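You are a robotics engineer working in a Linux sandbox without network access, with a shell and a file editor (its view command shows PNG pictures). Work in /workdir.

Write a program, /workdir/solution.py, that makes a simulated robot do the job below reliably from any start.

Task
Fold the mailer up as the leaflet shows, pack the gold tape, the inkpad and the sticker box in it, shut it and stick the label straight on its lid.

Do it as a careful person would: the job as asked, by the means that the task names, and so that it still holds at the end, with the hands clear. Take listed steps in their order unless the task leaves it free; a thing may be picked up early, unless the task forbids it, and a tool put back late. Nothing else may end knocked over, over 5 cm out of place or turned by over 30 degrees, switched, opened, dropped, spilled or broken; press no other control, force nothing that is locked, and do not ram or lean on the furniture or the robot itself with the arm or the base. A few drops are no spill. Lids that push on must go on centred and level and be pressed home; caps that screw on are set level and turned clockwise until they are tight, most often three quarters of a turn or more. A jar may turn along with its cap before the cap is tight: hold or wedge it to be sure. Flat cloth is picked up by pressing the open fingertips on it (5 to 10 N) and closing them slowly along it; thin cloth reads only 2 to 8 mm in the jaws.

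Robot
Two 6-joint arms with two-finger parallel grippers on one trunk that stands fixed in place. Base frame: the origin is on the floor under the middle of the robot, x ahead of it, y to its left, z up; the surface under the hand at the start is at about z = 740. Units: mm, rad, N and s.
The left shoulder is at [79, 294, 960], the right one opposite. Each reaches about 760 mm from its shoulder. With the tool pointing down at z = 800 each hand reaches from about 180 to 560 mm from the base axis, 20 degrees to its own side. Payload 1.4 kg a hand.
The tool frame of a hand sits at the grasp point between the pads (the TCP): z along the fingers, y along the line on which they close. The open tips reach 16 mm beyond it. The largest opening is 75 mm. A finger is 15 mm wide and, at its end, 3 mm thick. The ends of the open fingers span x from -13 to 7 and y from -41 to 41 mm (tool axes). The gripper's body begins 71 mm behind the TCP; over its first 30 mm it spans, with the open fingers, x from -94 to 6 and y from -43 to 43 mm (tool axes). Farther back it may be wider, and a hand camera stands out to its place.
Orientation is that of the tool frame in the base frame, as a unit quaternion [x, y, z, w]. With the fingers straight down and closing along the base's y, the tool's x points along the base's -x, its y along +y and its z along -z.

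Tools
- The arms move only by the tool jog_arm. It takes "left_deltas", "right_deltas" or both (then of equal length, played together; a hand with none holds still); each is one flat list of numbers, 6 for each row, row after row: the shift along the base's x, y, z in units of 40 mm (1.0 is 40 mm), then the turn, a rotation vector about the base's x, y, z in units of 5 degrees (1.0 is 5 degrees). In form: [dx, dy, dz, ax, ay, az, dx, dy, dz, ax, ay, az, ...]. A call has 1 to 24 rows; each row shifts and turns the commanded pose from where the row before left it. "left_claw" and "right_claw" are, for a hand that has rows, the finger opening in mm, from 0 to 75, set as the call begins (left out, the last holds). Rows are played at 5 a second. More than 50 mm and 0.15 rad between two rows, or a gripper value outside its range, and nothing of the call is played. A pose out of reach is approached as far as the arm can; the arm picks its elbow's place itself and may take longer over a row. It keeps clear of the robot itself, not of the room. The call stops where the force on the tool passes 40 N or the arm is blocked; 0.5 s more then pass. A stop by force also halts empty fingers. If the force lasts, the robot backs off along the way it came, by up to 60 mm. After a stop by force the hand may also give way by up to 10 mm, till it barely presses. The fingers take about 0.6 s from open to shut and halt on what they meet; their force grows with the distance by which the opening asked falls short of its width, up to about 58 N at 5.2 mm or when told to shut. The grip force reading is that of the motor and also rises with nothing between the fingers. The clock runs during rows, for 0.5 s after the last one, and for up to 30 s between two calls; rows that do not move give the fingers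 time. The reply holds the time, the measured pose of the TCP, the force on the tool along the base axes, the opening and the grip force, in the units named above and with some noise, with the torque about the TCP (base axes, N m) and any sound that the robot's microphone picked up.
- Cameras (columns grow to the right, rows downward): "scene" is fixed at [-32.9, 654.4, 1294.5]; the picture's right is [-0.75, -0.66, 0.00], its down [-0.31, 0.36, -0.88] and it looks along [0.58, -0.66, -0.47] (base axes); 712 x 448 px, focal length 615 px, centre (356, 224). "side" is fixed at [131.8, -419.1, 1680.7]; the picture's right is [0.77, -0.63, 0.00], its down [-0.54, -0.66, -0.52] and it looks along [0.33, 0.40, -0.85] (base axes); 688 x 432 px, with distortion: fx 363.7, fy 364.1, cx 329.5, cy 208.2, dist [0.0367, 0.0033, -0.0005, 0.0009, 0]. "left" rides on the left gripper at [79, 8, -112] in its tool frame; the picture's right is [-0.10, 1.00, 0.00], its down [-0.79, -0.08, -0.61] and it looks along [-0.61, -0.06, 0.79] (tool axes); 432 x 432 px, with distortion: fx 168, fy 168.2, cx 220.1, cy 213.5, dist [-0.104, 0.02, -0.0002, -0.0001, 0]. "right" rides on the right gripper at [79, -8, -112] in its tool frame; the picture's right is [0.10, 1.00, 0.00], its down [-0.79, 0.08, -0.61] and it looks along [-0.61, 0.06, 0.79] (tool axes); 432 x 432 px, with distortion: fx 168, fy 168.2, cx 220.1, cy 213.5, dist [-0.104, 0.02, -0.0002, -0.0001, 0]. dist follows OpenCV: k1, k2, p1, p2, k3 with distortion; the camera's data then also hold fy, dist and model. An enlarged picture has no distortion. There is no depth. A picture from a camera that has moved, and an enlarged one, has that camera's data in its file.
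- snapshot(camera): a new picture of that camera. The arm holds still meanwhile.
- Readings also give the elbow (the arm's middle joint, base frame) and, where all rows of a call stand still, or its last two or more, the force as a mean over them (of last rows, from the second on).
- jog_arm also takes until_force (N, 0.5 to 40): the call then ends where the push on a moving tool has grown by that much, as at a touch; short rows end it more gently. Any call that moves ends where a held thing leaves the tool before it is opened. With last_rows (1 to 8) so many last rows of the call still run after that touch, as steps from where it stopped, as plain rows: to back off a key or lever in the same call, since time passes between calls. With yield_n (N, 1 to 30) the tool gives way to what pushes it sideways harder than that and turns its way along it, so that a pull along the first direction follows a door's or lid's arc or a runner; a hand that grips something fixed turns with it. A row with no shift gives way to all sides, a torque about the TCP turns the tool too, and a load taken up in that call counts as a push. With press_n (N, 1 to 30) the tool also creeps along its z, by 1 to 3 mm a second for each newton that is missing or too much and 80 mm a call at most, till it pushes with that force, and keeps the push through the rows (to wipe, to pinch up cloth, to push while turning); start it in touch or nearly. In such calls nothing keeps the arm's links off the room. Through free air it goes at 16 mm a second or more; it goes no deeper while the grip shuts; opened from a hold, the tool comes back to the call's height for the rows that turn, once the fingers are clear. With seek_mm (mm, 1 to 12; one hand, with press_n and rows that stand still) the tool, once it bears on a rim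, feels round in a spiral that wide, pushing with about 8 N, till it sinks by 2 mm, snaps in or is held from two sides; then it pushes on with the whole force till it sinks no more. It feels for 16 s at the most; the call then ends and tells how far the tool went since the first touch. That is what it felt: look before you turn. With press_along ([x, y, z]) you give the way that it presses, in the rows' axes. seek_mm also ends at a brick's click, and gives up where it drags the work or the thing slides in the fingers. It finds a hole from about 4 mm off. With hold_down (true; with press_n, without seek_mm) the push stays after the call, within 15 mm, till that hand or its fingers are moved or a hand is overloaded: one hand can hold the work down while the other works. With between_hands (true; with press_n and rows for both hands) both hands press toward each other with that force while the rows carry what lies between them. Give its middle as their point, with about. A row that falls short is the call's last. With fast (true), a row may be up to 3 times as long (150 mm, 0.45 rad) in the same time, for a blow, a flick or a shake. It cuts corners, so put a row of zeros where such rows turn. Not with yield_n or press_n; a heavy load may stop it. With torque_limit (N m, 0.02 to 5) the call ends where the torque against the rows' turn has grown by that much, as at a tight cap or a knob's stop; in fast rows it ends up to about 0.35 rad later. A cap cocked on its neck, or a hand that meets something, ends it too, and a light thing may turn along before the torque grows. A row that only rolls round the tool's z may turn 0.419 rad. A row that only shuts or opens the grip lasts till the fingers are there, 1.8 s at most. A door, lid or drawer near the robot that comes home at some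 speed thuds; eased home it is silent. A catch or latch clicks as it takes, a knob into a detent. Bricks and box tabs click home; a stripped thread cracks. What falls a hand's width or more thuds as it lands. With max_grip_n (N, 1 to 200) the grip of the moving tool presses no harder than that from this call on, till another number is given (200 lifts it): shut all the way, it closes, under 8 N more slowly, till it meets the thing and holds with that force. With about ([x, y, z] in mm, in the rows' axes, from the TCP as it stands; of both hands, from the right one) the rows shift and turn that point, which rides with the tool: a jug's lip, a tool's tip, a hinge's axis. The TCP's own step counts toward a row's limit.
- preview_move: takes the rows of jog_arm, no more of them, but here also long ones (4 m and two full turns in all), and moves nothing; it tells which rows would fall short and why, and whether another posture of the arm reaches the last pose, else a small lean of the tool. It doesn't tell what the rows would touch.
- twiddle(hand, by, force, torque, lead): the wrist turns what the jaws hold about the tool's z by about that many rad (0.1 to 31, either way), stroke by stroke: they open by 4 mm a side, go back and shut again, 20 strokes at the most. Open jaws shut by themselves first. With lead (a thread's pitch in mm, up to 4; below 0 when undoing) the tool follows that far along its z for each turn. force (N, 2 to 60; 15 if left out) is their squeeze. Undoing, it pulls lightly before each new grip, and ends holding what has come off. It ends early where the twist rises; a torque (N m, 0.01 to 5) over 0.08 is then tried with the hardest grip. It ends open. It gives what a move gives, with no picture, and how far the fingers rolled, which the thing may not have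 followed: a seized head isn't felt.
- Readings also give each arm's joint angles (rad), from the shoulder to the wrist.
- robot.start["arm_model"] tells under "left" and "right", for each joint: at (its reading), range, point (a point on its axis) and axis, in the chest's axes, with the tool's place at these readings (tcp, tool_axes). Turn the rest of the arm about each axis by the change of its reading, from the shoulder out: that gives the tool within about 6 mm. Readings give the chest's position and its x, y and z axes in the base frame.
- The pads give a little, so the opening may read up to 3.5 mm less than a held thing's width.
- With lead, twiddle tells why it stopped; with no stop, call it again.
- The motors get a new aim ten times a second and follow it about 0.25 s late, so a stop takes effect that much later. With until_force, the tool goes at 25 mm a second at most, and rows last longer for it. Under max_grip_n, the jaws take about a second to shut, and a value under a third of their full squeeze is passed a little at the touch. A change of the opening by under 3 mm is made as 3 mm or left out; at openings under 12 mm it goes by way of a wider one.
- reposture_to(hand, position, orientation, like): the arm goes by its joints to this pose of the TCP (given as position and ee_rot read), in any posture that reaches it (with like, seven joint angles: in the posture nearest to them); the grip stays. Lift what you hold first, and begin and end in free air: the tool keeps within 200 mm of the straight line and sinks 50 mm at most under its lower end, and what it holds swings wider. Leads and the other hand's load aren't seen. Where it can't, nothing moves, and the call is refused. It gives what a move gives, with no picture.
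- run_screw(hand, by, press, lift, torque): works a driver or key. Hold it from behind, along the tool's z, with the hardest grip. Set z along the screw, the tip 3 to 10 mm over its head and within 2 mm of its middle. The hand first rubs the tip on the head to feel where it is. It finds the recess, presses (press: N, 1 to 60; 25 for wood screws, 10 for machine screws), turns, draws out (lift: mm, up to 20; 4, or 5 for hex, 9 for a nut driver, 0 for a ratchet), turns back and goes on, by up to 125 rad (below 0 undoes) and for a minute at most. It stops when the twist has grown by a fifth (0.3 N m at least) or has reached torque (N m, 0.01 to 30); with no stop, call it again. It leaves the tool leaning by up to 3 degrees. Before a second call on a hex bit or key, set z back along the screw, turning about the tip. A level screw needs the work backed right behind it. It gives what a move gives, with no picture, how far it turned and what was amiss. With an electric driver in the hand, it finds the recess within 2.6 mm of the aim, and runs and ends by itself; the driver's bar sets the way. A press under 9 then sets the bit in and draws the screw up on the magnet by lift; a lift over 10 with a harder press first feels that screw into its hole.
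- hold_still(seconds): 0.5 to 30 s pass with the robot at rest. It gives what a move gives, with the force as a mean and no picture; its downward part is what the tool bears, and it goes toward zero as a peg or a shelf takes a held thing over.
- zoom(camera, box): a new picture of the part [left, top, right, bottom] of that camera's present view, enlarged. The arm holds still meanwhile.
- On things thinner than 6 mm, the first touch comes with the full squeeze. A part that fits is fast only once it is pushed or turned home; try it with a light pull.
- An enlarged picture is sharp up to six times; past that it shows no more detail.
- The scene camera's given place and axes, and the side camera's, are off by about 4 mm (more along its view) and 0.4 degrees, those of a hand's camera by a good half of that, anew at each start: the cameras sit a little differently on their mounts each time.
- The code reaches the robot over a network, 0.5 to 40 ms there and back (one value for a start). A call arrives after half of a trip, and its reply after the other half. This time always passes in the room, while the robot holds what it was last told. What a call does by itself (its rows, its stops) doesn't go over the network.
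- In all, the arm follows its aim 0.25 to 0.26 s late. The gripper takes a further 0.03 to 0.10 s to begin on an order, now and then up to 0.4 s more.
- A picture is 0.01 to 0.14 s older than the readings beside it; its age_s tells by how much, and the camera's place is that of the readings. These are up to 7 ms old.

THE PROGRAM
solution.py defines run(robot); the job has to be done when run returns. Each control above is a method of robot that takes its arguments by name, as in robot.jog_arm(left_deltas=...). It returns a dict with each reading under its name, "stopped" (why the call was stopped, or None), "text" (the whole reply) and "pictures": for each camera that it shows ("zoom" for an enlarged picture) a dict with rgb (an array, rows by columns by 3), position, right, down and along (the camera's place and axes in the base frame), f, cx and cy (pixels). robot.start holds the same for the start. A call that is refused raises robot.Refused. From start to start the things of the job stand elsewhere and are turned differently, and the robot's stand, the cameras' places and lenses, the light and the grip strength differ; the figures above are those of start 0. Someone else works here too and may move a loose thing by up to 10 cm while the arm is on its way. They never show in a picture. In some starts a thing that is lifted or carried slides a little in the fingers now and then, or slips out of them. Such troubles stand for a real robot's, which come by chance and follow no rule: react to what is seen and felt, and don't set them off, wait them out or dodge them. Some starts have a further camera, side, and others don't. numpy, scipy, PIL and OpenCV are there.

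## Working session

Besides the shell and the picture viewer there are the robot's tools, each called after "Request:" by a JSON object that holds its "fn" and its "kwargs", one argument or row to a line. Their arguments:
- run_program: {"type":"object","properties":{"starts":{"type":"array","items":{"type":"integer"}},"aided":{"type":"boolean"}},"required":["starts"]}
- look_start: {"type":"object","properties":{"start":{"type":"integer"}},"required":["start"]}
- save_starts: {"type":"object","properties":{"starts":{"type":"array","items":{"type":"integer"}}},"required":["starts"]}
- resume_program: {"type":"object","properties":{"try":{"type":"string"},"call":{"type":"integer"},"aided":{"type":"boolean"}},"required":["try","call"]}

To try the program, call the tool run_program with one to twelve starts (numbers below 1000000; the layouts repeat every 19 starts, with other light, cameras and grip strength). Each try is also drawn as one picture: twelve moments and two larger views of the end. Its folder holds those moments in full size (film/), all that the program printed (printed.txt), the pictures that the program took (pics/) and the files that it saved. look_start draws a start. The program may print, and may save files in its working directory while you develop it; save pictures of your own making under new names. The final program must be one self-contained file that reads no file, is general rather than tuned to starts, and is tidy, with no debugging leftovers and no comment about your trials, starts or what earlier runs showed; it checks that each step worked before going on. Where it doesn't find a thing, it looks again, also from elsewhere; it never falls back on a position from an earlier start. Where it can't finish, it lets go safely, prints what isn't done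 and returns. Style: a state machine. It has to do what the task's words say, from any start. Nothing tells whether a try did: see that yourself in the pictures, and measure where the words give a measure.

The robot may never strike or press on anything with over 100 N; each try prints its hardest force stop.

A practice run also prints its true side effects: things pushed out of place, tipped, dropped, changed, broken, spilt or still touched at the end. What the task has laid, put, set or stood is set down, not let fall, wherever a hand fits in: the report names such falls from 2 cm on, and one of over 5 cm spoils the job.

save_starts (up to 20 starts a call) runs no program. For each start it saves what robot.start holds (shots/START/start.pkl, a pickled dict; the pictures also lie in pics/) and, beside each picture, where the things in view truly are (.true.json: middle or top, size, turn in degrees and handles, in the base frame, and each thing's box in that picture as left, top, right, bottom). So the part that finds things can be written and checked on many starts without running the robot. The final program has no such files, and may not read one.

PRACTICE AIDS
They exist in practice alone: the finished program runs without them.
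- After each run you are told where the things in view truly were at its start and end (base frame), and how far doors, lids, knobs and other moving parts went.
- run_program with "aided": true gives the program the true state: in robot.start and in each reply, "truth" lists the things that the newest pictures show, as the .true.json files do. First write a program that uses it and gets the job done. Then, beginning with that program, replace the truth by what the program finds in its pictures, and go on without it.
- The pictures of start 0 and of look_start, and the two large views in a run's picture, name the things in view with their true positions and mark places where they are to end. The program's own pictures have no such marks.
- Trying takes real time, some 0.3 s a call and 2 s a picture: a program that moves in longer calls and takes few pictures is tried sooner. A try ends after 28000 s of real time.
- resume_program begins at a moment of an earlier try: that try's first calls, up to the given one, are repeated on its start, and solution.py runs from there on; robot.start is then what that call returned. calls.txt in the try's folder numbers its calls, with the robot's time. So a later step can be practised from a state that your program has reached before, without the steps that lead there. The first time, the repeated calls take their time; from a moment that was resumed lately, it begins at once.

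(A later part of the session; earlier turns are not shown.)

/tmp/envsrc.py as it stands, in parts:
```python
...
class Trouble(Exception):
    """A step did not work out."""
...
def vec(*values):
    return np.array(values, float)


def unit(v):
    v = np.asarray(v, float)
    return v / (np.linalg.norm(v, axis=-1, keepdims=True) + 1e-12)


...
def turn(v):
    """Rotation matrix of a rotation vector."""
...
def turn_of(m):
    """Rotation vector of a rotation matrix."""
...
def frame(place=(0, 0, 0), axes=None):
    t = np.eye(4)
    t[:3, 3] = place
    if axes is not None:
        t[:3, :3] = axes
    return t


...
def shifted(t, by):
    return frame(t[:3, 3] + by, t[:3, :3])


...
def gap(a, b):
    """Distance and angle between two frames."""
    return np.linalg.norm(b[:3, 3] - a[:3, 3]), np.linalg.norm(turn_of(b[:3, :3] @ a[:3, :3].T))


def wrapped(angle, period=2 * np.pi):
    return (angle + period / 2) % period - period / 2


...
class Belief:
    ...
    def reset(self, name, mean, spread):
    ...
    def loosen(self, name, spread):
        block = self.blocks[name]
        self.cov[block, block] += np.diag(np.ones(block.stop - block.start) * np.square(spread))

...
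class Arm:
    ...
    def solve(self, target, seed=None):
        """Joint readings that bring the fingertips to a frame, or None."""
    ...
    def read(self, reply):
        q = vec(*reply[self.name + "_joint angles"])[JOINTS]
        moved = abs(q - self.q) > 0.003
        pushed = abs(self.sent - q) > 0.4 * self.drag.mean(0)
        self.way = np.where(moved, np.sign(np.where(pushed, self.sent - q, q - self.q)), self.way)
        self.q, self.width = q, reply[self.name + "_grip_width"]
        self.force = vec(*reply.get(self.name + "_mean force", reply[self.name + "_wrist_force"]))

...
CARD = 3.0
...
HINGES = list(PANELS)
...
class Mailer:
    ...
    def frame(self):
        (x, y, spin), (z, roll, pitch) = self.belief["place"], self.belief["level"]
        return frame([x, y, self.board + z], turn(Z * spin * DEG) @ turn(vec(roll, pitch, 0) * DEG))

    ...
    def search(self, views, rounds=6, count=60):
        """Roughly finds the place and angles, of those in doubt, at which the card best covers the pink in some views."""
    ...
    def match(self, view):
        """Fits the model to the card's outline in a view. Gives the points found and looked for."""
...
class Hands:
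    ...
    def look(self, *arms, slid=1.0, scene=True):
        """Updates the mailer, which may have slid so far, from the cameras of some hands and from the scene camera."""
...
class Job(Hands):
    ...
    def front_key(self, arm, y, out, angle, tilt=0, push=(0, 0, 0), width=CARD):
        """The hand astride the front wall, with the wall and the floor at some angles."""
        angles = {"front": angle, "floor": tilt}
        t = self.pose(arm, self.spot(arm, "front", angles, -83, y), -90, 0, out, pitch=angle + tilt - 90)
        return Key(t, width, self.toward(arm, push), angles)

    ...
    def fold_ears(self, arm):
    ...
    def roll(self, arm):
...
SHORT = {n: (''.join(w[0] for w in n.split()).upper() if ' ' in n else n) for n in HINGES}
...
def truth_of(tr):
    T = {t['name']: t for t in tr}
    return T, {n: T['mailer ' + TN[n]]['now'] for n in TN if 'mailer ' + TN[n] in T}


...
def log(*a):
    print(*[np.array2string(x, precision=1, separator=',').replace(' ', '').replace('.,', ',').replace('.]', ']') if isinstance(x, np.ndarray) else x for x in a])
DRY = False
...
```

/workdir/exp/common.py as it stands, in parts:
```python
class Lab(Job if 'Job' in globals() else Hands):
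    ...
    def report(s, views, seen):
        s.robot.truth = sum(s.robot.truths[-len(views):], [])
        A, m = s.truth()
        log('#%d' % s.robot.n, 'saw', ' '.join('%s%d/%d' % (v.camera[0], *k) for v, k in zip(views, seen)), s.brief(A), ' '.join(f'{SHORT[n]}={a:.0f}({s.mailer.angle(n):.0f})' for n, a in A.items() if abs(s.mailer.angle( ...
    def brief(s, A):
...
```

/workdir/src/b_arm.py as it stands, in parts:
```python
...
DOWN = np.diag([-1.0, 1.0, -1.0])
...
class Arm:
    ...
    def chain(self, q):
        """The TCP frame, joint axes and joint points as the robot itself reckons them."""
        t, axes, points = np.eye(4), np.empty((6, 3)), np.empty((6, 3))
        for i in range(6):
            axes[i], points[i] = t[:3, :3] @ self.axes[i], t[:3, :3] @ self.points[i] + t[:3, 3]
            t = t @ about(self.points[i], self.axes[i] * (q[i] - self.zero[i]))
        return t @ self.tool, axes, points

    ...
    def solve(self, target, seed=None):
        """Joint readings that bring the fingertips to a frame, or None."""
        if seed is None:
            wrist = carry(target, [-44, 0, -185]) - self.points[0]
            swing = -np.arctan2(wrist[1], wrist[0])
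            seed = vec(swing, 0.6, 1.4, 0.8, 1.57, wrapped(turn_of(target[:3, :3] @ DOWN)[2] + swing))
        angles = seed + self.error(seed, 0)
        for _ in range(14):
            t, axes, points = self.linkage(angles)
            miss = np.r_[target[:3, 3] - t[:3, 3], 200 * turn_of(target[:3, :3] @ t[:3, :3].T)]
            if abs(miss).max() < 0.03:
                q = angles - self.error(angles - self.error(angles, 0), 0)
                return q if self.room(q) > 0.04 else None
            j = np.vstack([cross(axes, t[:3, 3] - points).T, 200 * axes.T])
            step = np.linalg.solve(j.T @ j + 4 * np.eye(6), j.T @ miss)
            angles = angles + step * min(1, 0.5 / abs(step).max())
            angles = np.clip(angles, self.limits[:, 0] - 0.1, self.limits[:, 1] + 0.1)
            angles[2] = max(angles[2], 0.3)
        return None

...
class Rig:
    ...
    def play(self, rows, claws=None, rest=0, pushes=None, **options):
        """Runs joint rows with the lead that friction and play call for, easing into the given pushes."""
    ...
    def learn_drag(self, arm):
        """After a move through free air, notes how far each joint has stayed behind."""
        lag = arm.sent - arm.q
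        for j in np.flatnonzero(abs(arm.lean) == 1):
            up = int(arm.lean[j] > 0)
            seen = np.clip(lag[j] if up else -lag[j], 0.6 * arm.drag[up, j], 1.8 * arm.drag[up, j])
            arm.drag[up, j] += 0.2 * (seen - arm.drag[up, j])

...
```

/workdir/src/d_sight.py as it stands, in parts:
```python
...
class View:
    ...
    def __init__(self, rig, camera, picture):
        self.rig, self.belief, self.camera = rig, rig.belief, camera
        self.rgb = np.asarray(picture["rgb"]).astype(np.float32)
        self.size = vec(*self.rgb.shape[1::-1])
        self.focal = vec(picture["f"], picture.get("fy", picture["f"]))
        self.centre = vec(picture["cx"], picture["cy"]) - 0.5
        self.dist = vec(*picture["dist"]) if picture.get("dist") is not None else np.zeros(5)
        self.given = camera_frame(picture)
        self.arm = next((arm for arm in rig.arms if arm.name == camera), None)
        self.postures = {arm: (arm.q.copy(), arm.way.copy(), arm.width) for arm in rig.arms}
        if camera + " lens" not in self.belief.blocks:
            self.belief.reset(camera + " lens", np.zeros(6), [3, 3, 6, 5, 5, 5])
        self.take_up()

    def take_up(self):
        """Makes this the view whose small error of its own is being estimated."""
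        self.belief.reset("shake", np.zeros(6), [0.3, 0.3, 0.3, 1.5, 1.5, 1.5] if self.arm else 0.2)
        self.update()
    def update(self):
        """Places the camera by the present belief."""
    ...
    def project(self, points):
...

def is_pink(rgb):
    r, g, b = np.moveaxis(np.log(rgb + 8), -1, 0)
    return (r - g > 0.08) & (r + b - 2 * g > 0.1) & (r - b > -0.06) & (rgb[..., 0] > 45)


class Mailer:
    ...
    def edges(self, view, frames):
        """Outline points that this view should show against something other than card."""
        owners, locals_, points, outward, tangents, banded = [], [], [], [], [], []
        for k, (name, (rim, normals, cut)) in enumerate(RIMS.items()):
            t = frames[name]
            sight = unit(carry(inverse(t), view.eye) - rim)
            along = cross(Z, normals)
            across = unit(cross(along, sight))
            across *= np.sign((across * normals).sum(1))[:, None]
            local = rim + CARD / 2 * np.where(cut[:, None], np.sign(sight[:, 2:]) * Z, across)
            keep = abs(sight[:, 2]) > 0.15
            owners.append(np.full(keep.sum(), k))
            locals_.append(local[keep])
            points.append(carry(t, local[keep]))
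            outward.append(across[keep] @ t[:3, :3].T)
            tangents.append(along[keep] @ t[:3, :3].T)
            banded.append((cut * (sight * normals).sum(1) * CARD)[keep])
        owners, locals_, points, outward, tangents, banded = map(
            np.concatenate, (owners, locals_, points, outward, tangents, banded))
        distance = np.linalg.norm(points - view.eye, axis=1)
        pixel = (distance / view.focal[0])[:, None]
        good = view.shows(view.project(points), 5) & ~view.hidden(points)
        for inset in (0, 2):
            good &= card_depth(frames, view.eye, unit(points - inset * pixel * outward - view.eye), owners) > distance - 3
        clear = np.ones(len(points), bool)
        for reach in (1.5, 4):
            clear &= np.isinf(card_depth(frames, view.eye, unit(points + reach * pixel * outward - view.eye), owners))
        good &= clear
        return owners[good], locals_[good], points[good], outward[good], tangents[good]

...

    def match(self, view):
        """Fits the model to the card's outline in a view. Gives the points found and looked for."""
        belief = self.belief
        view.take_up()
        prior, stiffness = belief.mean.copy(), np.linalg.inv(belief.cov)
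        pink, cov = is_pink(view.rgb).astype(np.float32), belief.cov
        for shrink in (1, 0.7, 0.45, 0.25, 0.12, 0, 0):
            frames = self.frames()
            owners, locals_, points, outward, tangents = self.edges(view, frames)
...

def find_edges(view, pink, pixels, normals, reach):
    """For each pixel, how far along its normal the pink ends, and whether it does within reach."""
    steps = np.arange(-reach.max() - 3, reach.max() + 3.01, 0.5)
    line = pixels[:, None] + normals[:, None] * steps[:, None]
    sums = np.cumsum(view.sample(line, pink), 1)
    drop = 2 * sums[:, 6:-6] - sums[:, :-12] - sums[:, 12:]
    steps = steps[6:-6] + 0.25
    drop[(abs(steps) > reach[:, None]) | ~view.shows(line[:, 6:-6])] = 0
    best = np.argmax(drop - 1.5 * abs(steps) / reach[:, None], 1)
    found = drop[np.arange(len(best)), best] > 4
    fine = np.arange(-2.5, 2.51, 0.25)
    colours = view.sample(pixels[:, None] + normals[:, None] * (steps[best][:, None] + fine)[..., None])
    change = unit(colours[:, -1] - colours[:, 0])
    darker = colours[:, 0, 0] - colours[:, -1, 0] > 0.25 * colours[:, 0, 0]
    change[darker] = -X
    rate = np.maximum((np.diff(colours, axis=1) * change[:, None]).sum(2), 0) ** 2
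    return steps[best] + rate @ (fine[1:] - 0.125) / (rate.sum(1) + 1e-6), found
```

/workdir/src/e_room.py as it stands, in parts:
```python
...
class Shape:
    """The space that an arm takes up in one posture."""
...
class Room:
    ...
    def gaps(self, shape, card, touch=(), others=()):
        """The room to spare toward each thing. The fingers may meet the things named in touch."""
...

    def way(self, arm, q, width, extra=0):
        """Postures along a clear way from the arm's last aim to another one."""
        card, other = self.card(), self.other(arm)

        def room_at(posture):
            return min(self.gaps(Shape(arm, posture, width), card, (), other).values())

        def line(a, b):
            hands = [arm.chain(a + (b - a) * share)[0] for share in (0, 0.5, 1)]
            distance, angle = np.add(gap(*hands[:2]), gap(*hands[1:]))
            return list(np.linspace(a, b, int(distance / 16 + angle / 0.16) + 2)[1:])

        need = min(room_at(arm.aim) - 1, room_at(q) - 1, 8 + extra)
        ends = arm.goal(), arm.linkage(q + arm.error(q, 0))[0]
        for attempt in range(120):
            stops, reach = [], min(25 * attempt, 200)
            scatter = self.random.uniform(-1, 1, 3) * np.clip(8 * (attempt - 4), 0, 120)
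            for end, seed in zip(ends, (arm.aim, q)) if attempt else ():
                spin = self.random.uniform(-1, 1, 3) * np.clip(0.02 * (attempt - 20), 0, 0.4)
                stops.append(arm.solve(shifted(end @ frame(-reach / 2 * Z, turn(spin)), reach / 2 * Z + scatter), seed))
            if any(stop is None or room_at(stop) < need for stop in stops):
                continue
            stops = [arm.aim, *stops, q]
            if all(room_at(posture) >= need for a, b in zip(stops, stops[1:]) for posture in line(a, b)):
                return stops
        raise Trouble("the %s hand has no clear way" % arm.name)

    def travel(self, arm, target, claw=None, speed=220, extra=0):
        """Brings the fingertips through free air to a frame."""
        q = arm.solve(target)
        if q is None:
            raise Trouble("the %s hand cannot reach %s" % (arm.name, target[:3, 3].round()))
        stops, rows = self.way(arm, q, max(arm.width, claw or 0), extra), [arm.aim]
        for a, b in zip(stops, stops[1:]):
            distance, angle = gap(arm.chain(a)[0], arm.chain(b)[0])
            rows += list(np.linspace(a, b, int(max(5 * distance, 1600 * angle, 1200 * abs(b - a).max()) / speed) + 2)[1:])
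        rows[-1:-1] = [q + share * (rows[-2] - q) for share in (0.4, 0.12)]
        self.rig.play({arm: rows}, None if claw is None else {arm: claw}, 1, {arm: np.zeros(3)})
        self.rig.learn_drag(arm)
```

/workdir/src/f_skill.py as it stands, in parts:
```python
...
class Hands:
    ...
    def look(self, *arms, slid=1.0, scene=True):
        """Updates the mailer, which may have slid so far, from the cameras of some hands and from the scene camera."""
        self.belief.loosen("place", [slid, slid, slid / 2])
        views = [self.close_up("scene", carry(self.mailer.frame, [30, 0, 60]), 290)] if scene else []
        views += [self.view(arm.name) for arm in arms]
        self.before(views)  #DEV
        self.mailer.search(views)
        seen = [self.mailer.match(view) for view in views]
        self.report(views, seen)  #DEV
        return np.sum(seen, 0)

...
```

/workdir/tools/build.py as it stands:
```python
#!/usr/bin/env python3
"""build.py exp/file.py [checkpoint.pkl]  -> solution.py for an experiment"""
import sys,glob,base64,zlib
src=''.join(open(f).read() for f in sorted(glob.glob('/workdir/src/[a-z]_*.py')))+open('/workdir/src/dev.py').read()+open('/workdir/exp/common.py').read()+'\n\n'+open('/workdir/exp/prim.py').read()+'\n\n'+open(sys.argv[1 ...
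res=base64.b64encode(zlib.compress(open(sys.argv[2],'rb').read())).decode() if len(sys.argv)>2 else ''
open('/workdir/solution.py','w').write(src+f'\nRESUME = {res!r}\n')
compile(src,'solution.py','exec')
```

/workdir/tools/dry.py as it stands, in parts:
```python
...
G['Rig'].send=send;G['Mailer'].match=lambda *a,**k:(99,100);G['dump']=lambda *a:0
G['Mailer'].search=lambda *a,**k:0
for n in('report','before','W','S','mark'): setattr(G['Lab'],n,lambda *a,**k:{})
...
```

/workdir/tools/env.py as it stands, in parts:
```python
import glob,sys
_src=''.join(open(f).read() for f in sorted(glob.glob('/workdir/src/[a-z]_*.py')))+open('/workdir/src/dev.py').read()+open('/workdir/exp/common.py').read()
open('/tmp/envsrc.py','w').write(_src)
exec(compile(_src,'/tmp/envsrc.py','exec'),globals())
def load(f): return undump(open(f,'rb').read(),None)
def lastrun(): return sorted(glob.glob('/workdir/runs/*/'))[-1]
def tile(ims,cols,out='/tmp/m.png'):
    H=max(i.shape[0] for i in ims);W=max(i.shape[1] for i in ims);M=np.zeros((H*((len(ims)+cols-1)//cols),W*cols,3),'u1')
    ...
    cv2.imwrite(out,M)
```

```bash
cd /workdir && cat > /tmp/t.py <<'E'
exec(open('/workdir/tools/env.py').read()); DRY=True
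np.set_printoptions(precision=2)
s,n=load('runs/057_start3/ck_back.pkl'); L,R=s.left,s.right
for a in (90,84,79,70):
  for o in (15,25,35):
    k=s.front_key(R,50,o,a); lim=R.limits.copy(); R.limits=lim+[-1,1]; print(a,o,R.solve(k.frame), R.solve(k.frame,R.q)); R.limits=lim
print(R.limits.T, [R.belief['right '+k] for k in ('zero','foot')])
E
python3 /tmp/t.py
```

```text
90 15 None [ 0.7   0.65  1.68  0.68  1.36 -0.91]
90 25 None [ 0.63  0.58  1.82  0.52  1.21 -0.95]
90 35 [ 0.56  0.54  1.95  0.36  1.04 -0.97] [ 0.56  0.54  1.95  0.36  1.04 -0.97]
84 15 None [ 0.73  0.57  1.82  0.52  1.43 -0.88]
84 25 None [ 0.66  0.51  1.96  0.36  1.27 -0.93]
84 35 None [ 0.59  0.47  2.07  0.2   1.1  -0.96]
79 15 None [ 0.76  0.52  1.93  0.4   1.49 -0.87]
79 25 None [ 0.69  0.46  2.07  0.23  1.33 -0.92]
79 35 None [ 0.61  0.43  2.18  0.07  1.15 -0.96]
70 15 None [ 0.82  0.45  2.11  0.17  1.61 -0.85]
70 25 None [ 0.75  0.4   2.24 -0.01  1.44 -0.91]
70 35 None [ 0.66  0.38  2.35 -0.18  1.25 -0.96]
[[-2.58 -1.54  0.03 -1.54  0.03 -2.06]
 [ 3.02  2.06  3.05  1.54  3.11  2.06]] [array([ -0.53,   5.22,   3.99, -26.92, -15.83, -23.4 ]), array([ -4.32,   0.37,   0.14,   0.05, -18.9 ,  -0.29])]
```

```bash
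cd /workdir && python3 - <<'E'
p='src/b_arm.py';s=open(p).read()
s=s.replace("swing = -np.arctan2(wrist[1], wrist[0])","swing = -self.side * np.arctan2(wrist[1], wrist[0])").replace("wrapped(turn_of(target[:3, :3] @ DOWN)[2] + swing)","wrapped(self.side * turn_of(target[:3, :3] @ DOWN)[2] + swing)")
open(p,'w').write(s)
p='src/e_room.py';s=open(p).read()
a=s.index("    def way(")
s=s[:a]+'''    def way(self, arm, q, width, extra=0):
        """Postures along a clear way from the arm's last aim to another one. It may be tight only near its ends."""
        card, other = self.card(), self.other(arm)
        ends = [Shape(arm, posture, width) for posture in (arm.aim, q)]
        rooms = [self.gaps(end, card, (), other) for end in ends]

        def clear(posture):
            shape = Shape(arm, posture, width)
            grown = [0.2 * max(gap(shape.hand, end.hand)[0] - 25, 0) - 1.5 for end in ends]
            return all(room >= min(10 + extra, rooms[0][name] + grown[0], rooms[1][name] + grown[1])
                       for name, room in self.gaps(shape, card, (), other).items())

        def line(a, b):
            hands = [arm.chain(a + (b - a) * share)[0] for share in (0, 0.5, 1)]
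            distance, angle = np.add(gap(*hands[:2]), gap(*hands[1:]))
            postures = list(np.linspace(a, b, int(distance / 14 + angle / 0.14) + 2)[1:-1])
            return postures[2::4] + postures[::4] + postures[1::2]

        for attempt in range(160):
            stops = []
            scatter = self.random.uniform(-1, 1, 3) * np.clip(8 * (attempt - 4), 0, 120)
            for end, seed in zip(ends, (arm.aim, q)) if attempt else ():
                back, up = [12 * attempt] * 2 if attempt < 9 else self.random.uniform(0, 110, 2)
                spin = self.random.uniform(-1, 1, 3) * np.clip(0.02 * (attempt - 20), 0, 0.4)
                stops.append(arm.solve(shifted(end.hand @ frame(-back * Z, turn(spin)), up * Z + scatter), seed))
            if any(stop is None or not clear(stop) for stop in stops):
                continue
            stops = [arm.aim, *stops, q]
            if all(clear(posture) for a, b in zip(stops, stops[1:]) for posture in line(a, b)):
                return stops
        raise Trouble("the %s hand has no clear way" % arm.name)

    def travel(self, arm, target, claw=None, speed=220, extra=0):
        """Brings the fingertips through free air to a frame."""
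        q, claw = arm.solve(target), arm.claw if claw is None else claw
        if q is None:
            raise Trouble("the %s hand cannot reach %s" % (arm.name, target[:3, 3].round()))
        before, *during = (min(self.gaps(Shape(arm, arm.aim, width), self.card()).values())
                           for width in np.linspace(arm.claw, claw, 4))
        at_once = min(during) >= min(before - 1, 5)
        stops = self.way(arm, q, claw if at_once else arm.claw, extra)
        rows = [arm.aim] * (1 + at_once * int(abs(claw - arm.claw) / 25))
        for a, b in zip(stops, stops[1:]):
            distance, angle = gap(arm.chain(a)[0], arm.chain(b)[0])
            rows += list(np.linspace(a, b, int(max(5 * distance, 1600 * angle, 1200 * abs(b - a).max()) / speed) + 2)[1:])
        rows[-1:-1] = [q + share * (rows[-2] - q) for share in (0.4, 0.12)]
        late = 0 if at_once else len(rows) // 2
        if late:
            self.rig.play({arm: rows[:late + 1]}, None, 0, {arm: np.zeros(3)})
        self.rig.play({arm: rows[late:]}, {arm: claw}, 1, {arm: np.zeros(3)})
        self.rig.learn_drag(arm)
'''
open(p,'w').write(s)
E
cat > exp/e2.py <<'E'
def experiment(s, rig, L, R):
    for a in (L, R):
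        s.fold_ears(a); s.roll(a)
E
tools/build.py exp/e2.py runs/057_start3/ck_back.pkl && tools/dry.py 3 | grep -v "room [4-9]\|room [1-9][0-9]"
```

```text
    near other left [18. 11.] row 20 of 23
    near other left [18. 10.] row 0 of 5
no plan (np.float64(-7.0), ('label', 2), [-14.0, 24.0]) (np.float64(-7.0), ('label', 2), [-8.0, 36.0])
sol.Trouble: the right hand has no room for this [('experiment', 1682), ('fold_ears', 1473), ('plan_sweep', 1454), ('choose', 1020)]
dry done 92 s; cpu 4
```

Request:
{"fn": "resume_program", "kwargs": {
  "try": "057_start3",
  "call": 98,
  "aided": true
}}

```text
start 3: the program ran to its end; ended at 265 s after 62 calls; force stops 0; side effects: none; picture: runs/058_start3/film.png
truly, at the start (base frame, mm): mailer middle [411.0, 23.0, 753.0], turned -89.0 degrees; gold tape middle [512.0, 368.0, 760.0], turned -58.0 degrees; mailer inside top [415.0, 23.0, 755.0], turned -89.0 degrees; inkpad middle [635.0, 299.0, 760.0], turned -61.0 degrees; sticker box middle [556.0, 181.0, 760.0], turned 89.0 degrees; label middle [520.0, -266.0, 827.0], turned -89.0 degrees; mailer right front ear middle [337.0, -88.0, 753.0], turned to -0.0 degrees (shut 90.0, open 0.0); mailer front wall middle [334.0, 21.0, 753.0], turned to 0.0 degrees (shut 90.0, open 0.0); mailer right outer wall middle [413.0, -94.0, 753.0], turned to 0.0 degrees (shut 90.0, open 0.0); mailer right wall top middle [413.0, -123.0, 753.0], turned to -0.0 degrees (shut 90.0, open 0.0); mailer right inner wall middle [414.0, -151.0, 753.0], turned to -0.0 degrees (shut 90.0, open 0.0); mailer left front ear middle [334.0, 131.0, 753.0], turned to -0.0 degrees (shut 90.0, open 0.0); mailer right back ear middle [488.0, -86.0, 753.0], turned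 to 0.0 degrees (shut 90.0, open 0.0); mailer back wall middle [488.0, 24.0, 753.0], turned to -0.0 degrees (shut 90.0, open 0.0); blue project board middle [484.0, 24.0, 746.0], turned -89.0 degrees; mailer left outer wall middle [409.0, 139.0, 753.0], turned to 0.0 degrees (shut 90.0, open 0.0)
truly, at the end (base frame, mm): mailer middle [413.0, -10.0, 753.0], turned -88.0 degrees; gold tape middle [512.0, 368.0, 760.0], turned -58.0 degrees; mailer inside top [417.0, -10.0, 755.0], turned -88.0 degrees; inkpad middle [635.0, 299.0, 760.0], turned -61.0 degrees; sticker box middle [556.0, 181.0, 760.0], turned 89.0 degrees; label middle [520.0, -266.0, 827.0], turned -89.0 degrees; mailer right lid wing middle [469.0, -105.0, 855.0], turned to 0.8 degrees (shut 90.0, open 0.0); mailer tuck flap middle [466.0, -8.0, 926.0], turned to -0.2 degrees (shut 90.0, open 0.0); mailer left lid wing middle [462.0, 90.0, 855.0], turned to -0.5 degrees (shut 90.0, open 0.0); mailer lid middle [466.0, -7.0, 854.0], turned to 1.3 degrees (shut 90.0, open 0.0); mailer left wall top middle [409.0, 78.0, 805.0], turned to 76.7 degrees (shut 90.0, open 0.0); mailer right back ear middle [470.0, -117.0, 778.0], turned to -1.0 degrees (shut 90.0, open 0.0); mailer left front ear middle [376.0, 76.0, 780.0], turned to 89.7 degrees (shut 90.0, open 0.0); mailer left outer wall middle [409.0, 81.0, 779.0], turned to 89.6 degrees (shut 90.0, open 0.0); mailer left inner wall middle [409.0, 74.0, 781.0], turned to 102.2 degrees (shut 90.0, open 0.0); mailer left back ear middle [439.0, 79.0, 778.0], turned to 89.4 degrees (shut 90.0, open 0.0)
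truly, parts that move: mailer right front ear turns from 90 (shut) to 0 (open) degrees: -0 at the start, -5.7 to -0 on the way, -0.9 at the end; mailer front wall turns from 90 (shut) to 0 (open) degrees: 0 at the start, 0 to 137.3 on the way, 82.1 at the end; mailer right outer wall turns from 90 (shut) to 0 (open) degrees: 0 at the start, 0 to 1.6 on the way, 0.7 at the end; mailer right wall top turns from 90 (shut) to 0 (open) degrees: -0 at the start, -0 to 0.2 on the way, 0.2 at the end; mailer right inner wall turns from 90 (shut) to 0 (open) degrees: -0 at the start, -0 to 0.2 on the way, 0.2 at the end; mailer left front ear turns from 90 (shut) to 0 (open) degrees: -0 at the start, -5.7 to 172 on the way, 89.7 at the end; mailer right back ear turns from 90 (shut) to 0 (open) degrees: 0 at the start, -1 to 0 on the way, -1 at the end; mailer back wall turns from 90 (shut) to 0 (open) degrees: -0 at the start, -0 to 87.1 on the way, 70.2 at the end
#107 saw s127/314 l57/237 r36/149 front=84 LBE=-1  at [418,6,4] err [5.4,1.2,1.9]
#111 bent back=70 LBE=146 [417,6,754,5,0]
#118 bent LFE=172 LBE=86 [418,5,753,4,0]
#124 saw s146/316 l111/253 r86/139 LFE=103 LFE=103(85) LBE=86(77) at [418,5,5] err [2.3,0.8,-1.4]
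CHECKPOINT left_ears 124 t 217.5
#128 under front=73 [421,5,766,4,13]
#132 saw s123/309 r88/143 front=83 LO=5 LT=2 LFE=103(85) LBE=86(77) LO=5(0) at [418,2,4] err [3.2,0.3,-1.5]
#139 saw s117/282 r152/213 LFE=106 LBE=99 LO=92 LT=50 LI=12 LFE=106(90) LBE=99(90) LO=92(87) LT=50(55) at [417,-3,2] err [2.4,1.1,-0.4]
#144 saw s179/333 l152/260 LFE=103 LBE=90 LI=8 LFE=103(90) LO=90(87) LT=50(54) LI=8(15) at [417,-9,1] err [2.8,0.9,-0.3]
#147 forked LFE=89 LO=88 LT=86 LI=67 [417,-11,753,0,0]
#150 pinched LT=69 LI=111 [418,-13,754,1,0]
#152 rocked LO=90 LT=79 LI=102 [418,-13,753,1,0]
#160 saw s256/428 l81/107 r134/168  LT=77(81) LI=102(96) at [413,-10,2] err [2.2,0.6,0.2]
<run_path>.Trouble: the tab has not clicked [('experiment', 1682), ('roll', 1532)]
```

```bash
cd /workdir
cat > tools/ov.py <<'E'
#!/usr/bin/env python3
"""ov.py v*.pkl ... : redo a look() offline and draw the fit"""
exec(open('/workdir/tools/env.py').read())
ims=[]
for f in sys.argv[1:]:
    views,m,tr=load(f)
    for v in views: v.rgb=v.rgb.astype('f4')
    m.search(views); seen=[m.match(v) for v in views]
    T,A=truth_of(sum(tr,[])); t=T['mailer']
    print(seen,'err',m.belief['place']-[*t['centre'][:2],wrapped(t['yaw']+90,360)],{SHORT[n]:(round(a),round(m.angle(n))) for n,a in A.items() if abs(a-m.angle(n))>2})
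    for v in views:
        P=v.marks[0]; lo=np.maximum(P.min(0)-15,0).astype(int); hi=np.minimum(P.max(0)+15,v.size).astype(int); k=520/(hi-lo).max()
        im=cv2.resize(v.rgb[lo[1]:hi[1],lo[0]:hi[0],::-1].astype('u1'),None,fx=k,fy=k,interpolation=cv2.INTER_CUBIC)
        for p,o,g in zip(*v.marks): cv2.circle(im,tuple(np.round((p-lo+.5)*k-.5).astype(int).tolist()),1,(0,255,0) if g and abs(o)<1 else (0,255,255) if g else (0,0,255),-1)
        ims.append(im)
tile(ims,3)
E
chmod +x tools/ov.py; tools/ov.py runs/058_start3/v107.pkl
```

```text
[(127, 314), (57, 237), (36, 149)] err [5.4 1.2 1.9] {}
```

View /tmp/m.png

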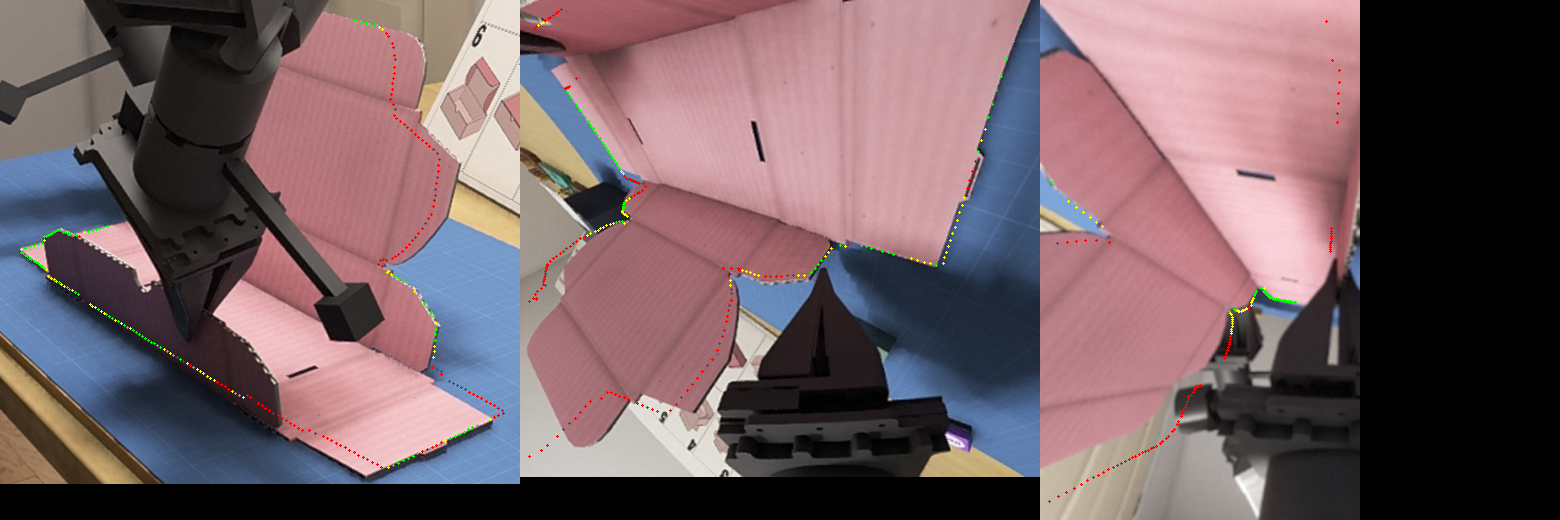

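```bash
cd /workdir && python3 - <<'E'
p='src/d_sight.py';s=open(p).read()
s=s.replace('''        self.take_up()

    def take_up(self):
        """Makes this the view whose small error of its own is being estimated."""
        self.belief.reset("shake",''','''        self.take_up()

    def take_up(self):
        """Each picture has a small error of its own."""
        self.belief.reset("shake",''').replace('"shake"','self.camera + " shake"')
s=s.replace('''def is_pink(rgb):
    r, g, b = np.moveaxis(np.log(rgb + 8), -1, 0)
    return (r - g > 0.08) & (r + b - 2 * g > 0.1) & (r - b > -0.06) & (rgb[..., 0] > 45)''','''def is_pink(rgb, shaded=False):
    """Which pixels have the card's colour; in the shade over the board it is dark and bluish."""
    r, g, b = np.moveaxis(np.log(rgb + 8), -1, 0)
    return (r - g > 0.08) & (r + b - 2 * g > 0.13) & (r - b > (-0.35 if shaded else -0.06)) & (
        rgb[..., 0] > (28 if shaded else 55))''')
a=s.index("    def match(self, view):");b=s.index("def find_edges(")
s=s[:a]+'''    def misses(self, view, pink, shrink):
        """Where a view shows the card's outline: slopes, offsets and scatter of the points found, and the count sought."""
        frames = self.frames()
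        owners, points, outward, tangents = self.edges(view, frames)
        if len(points) < 8:
            return np.zeros((0, len(self.belief.mean))), np.zeros(0), np.zeros(0), [0]
        pixels = view.project(points)
        normals = unit((view.project(points + tangents) - pixels)[:, ::-1] * [1, -1])
        normals *= np.sign(((view.project(points + outward) - pixels) * normals).sum(1))[:, None]
        slopes = self.slopes(view, frames, owners, points, normals)
        doubt = np.sqrt(((slopes @ self.belief.cov) * slopes).sum(1))
        reach = np.clip(2.5 * doubt, 0, 36) * shrink + 3
        offsets, found = find_edges(view, pink, pixels, normals, reach)
        view.marks = pixels, offsets, found  #DEV
        return slopes[found], offsets[found], np.maximum(0.7, (reach - 3) / 5)[found], [len(points)]

    def match(self, views):
        """Fits the model to the card's outline in some views. Gives the share of the outline that then agrees."""
        belief = self.belief
        prior, stiffness = belief.mean.copy(), np.linalg.inv(belief.cov)
        pinks = [is_pink(cv2.GaussianBlur(view.rgb, (0, 0), 0.6), True).astype(np.float32) for view in views]
        for shrink in (1, 0.8, 0.6, 0.4, 0.25, 0.12, 0, 0):
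            a, b, scale, sought = map(np.concatenate, zip(*[self.misses(*pair, shrink) for pair in zip(views, pinks)]))
            step = np.zeros(len(prior))
            for _ in range(6):
                weights = 1 / (scale ** 2 + (b - a @ step) ** 2) / 4
                curvature = stiffness + a.T @ (a * weights[:, None])
                step = np.linalg.solve(curvature, a.T @ (weights * b) + stiffness @ (prior - belief.mean))
            belief.mean = belief.mean + step
            for view in views:
                view.update()
        belief.cov = np.linalg.inv(curvature)
        belief.cov = (belief.cov + belief.cov.T) / 2
        return (abs(b - a @ step) < 1.5).sum() / (sought.sum() + 10)

    def track(self, views, slid):
        """Follows the mailer from where it was thought to be, searching wider while the fit is poor."""
        belief, fits = self.belief, []
        mean, cov = belief.mean, belief.cov
        for wider in (0, 1, 2.5):
            belief.mean, belief.cov = mean.copy(), cov.copy()
            belief.loosen("place", vec(1, 1, 0.5) * (slid + 12 * wider))
            belief.reset("level", np.zeros(3), vec(0.5, 0.4, 0.4) * (0.1 if self.angle("back") < 20 else 1))
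            for name in HINGES:
                belief.loosen(name, 3 + 8 * wider if self.angle(name) > 8 else min(slid / 4, 0.8))
            for view in views:
                view.update()
            self.search(views)
            fits.append((self.match(views) - 0.03 * wider, belief.mean, belief.cov))
            if fits[-1][0] > 0.7:
                break
        share, belief.mean, belief.cov = max(fits, key=lambda fit: fit[0])
        return share


'''+s[b:]
s=s.replace("owners, locals_, points, outward, tangents, banded = [], [], [], [], [], []","owners, points, outward, tangents = [], [], [], []").replace("            locals_.append(local[keep])\n","").replace("            banded.append((cut * (sight * normals).sum(1) * CARD)[keep])\n","")
s=s.replace('''owners, locals_, points, outward, tangents, banded = map(
            np.concatenate, (owners, locals_, points, outward, tangents, banded))''',"owners, points, outward, tangents = map(np.concatenate, (owners, points, outward, tangents))").replace("return owners[good], locals_[good], points","return owners[good], points")
open(p,'w').write(s)
p='src/f_skill.py';s=open(p).read()
s=s.replace('        self.belief.loosen("place", [slid, slid, slid / 2])\n','').replace('''        self.mailer.search(views)
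        seen = [self.mailer.match(view) for view in views]
        self.report(views, seen)  #DEV
        return np.sum(seen, 0)''','''        share = self.mailer.track(views, slid)
        self.report(views, share)  #DEV
        return share''')
open(p,'w').write(s)
p='exp/common.py';s=open(p).read()
s=s.replace("' '.join('%s%d/%d' % (v.camera[0], *k) for v, k in zip(views, seen))","'%.2f' % seen");open(p,'w').write(s)
p='tools/dry.py';s=open(p).read()
s=s.replace("G['Mailer'].search=lambda *a,**k:0","G['Mailer'].track=lambda *a,**k:1");open(p,'w').write(s)
p='tools/ov.py';s=open(p).read()
s=s.replace("v.rgb=v.rgb.astype('f4')\n","v.rgb=v.rgb.astype('f4'); v.take_up()\n").replace("m.search(views); seen=[m.match(v) for v in views]","t0=time.time(); seen='%s %.2f %.1fs'%(f[-9:],m.track(views,4),time.time()-t0)").replace("t=T['mailer']","t=T.get('mailer',dict(centre=[0,0],yaw=0))")
open(p,'w').write(s)
E
tools/ov.py runs/057_start*/v[4-9][0-9].pkl runs/058_start3/v*.pkl; tools/ov.py runs/058_start3/v124.pkl runs/057_start3/v77.pkl >/dev/null
```

```text
6/v40.pkl 0.91 0.4s err [-1.2  1.3  0.6] {'back': (10, 0)}
6/v53.pkl 0.92 0.8s err [ 1.1 -1.1  0.3] {}
6/v59.pkl 0.92 0.6s err [-0.2  0.3  0.3] {}
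6/v65.pkl 0.45 1.1s err [ 1.  -0.1  0.8] {}
6/v74.pkl 0.81 0.6s err [0.1 0.2 0.2] {}
6/v95.pkl 0.90 0.8s err [ 0.2 -0.4 -0.1] {}
3/v43.pkl 0.92 0.4s err [-0.8  1.8 -0.3] {'back': (11, 0)}
3/v56.pkl 0.89 0.8s err [-0.6 -0.4  0. ] {}
3/v62.pkl 0.88 0.6s err [-0.3  0.6 -0. ] {}
3/v68.pkl 0.50 1.0s err [1.2 0.5 0.4] {'back': (42, 40), 'lid': (0, 3)}
3/v77.pkl 0.76 0.6s err [ 0.6  1.8 -0. ] {'back': (42, 40), 'lid': (0, 3)}
3/v98.pkl 0.85 0.8s err [ 0.7  0.7 -0.3] {}
/v107.pkl 0.85 0.8s err [ 0.4 -0.1 -0.1] {}
/v124.pkl 0.87 0.8s err [-0.4  0.  -0.5] {'LFE': (103, 84), 'LBE': (86, 78)}
/v132.pkl 0.87 0.6s err [-0.2  0.  -0.4] {'LFE': (103, 83), 'LBE': (86, 79), 'LT': (2, 0)}
/v139.pkl 0.84 0.6s err [0.7 1.  0.2] {'LFE': (106, 90), 'LBE': (99, 90), 'LT': (50, 54)}
/v144.pkl 0.86 0.6s err [-0.4  0.9 -0.3] {'LFE': (103, 90), 'LO': (90, 87), 'LT': (50, 55), 'LI': (8, 14)}
/v160.pkl 0.83 0.8s err [-0.4  0.5  0.4] {'LI': (102, 96)}
```

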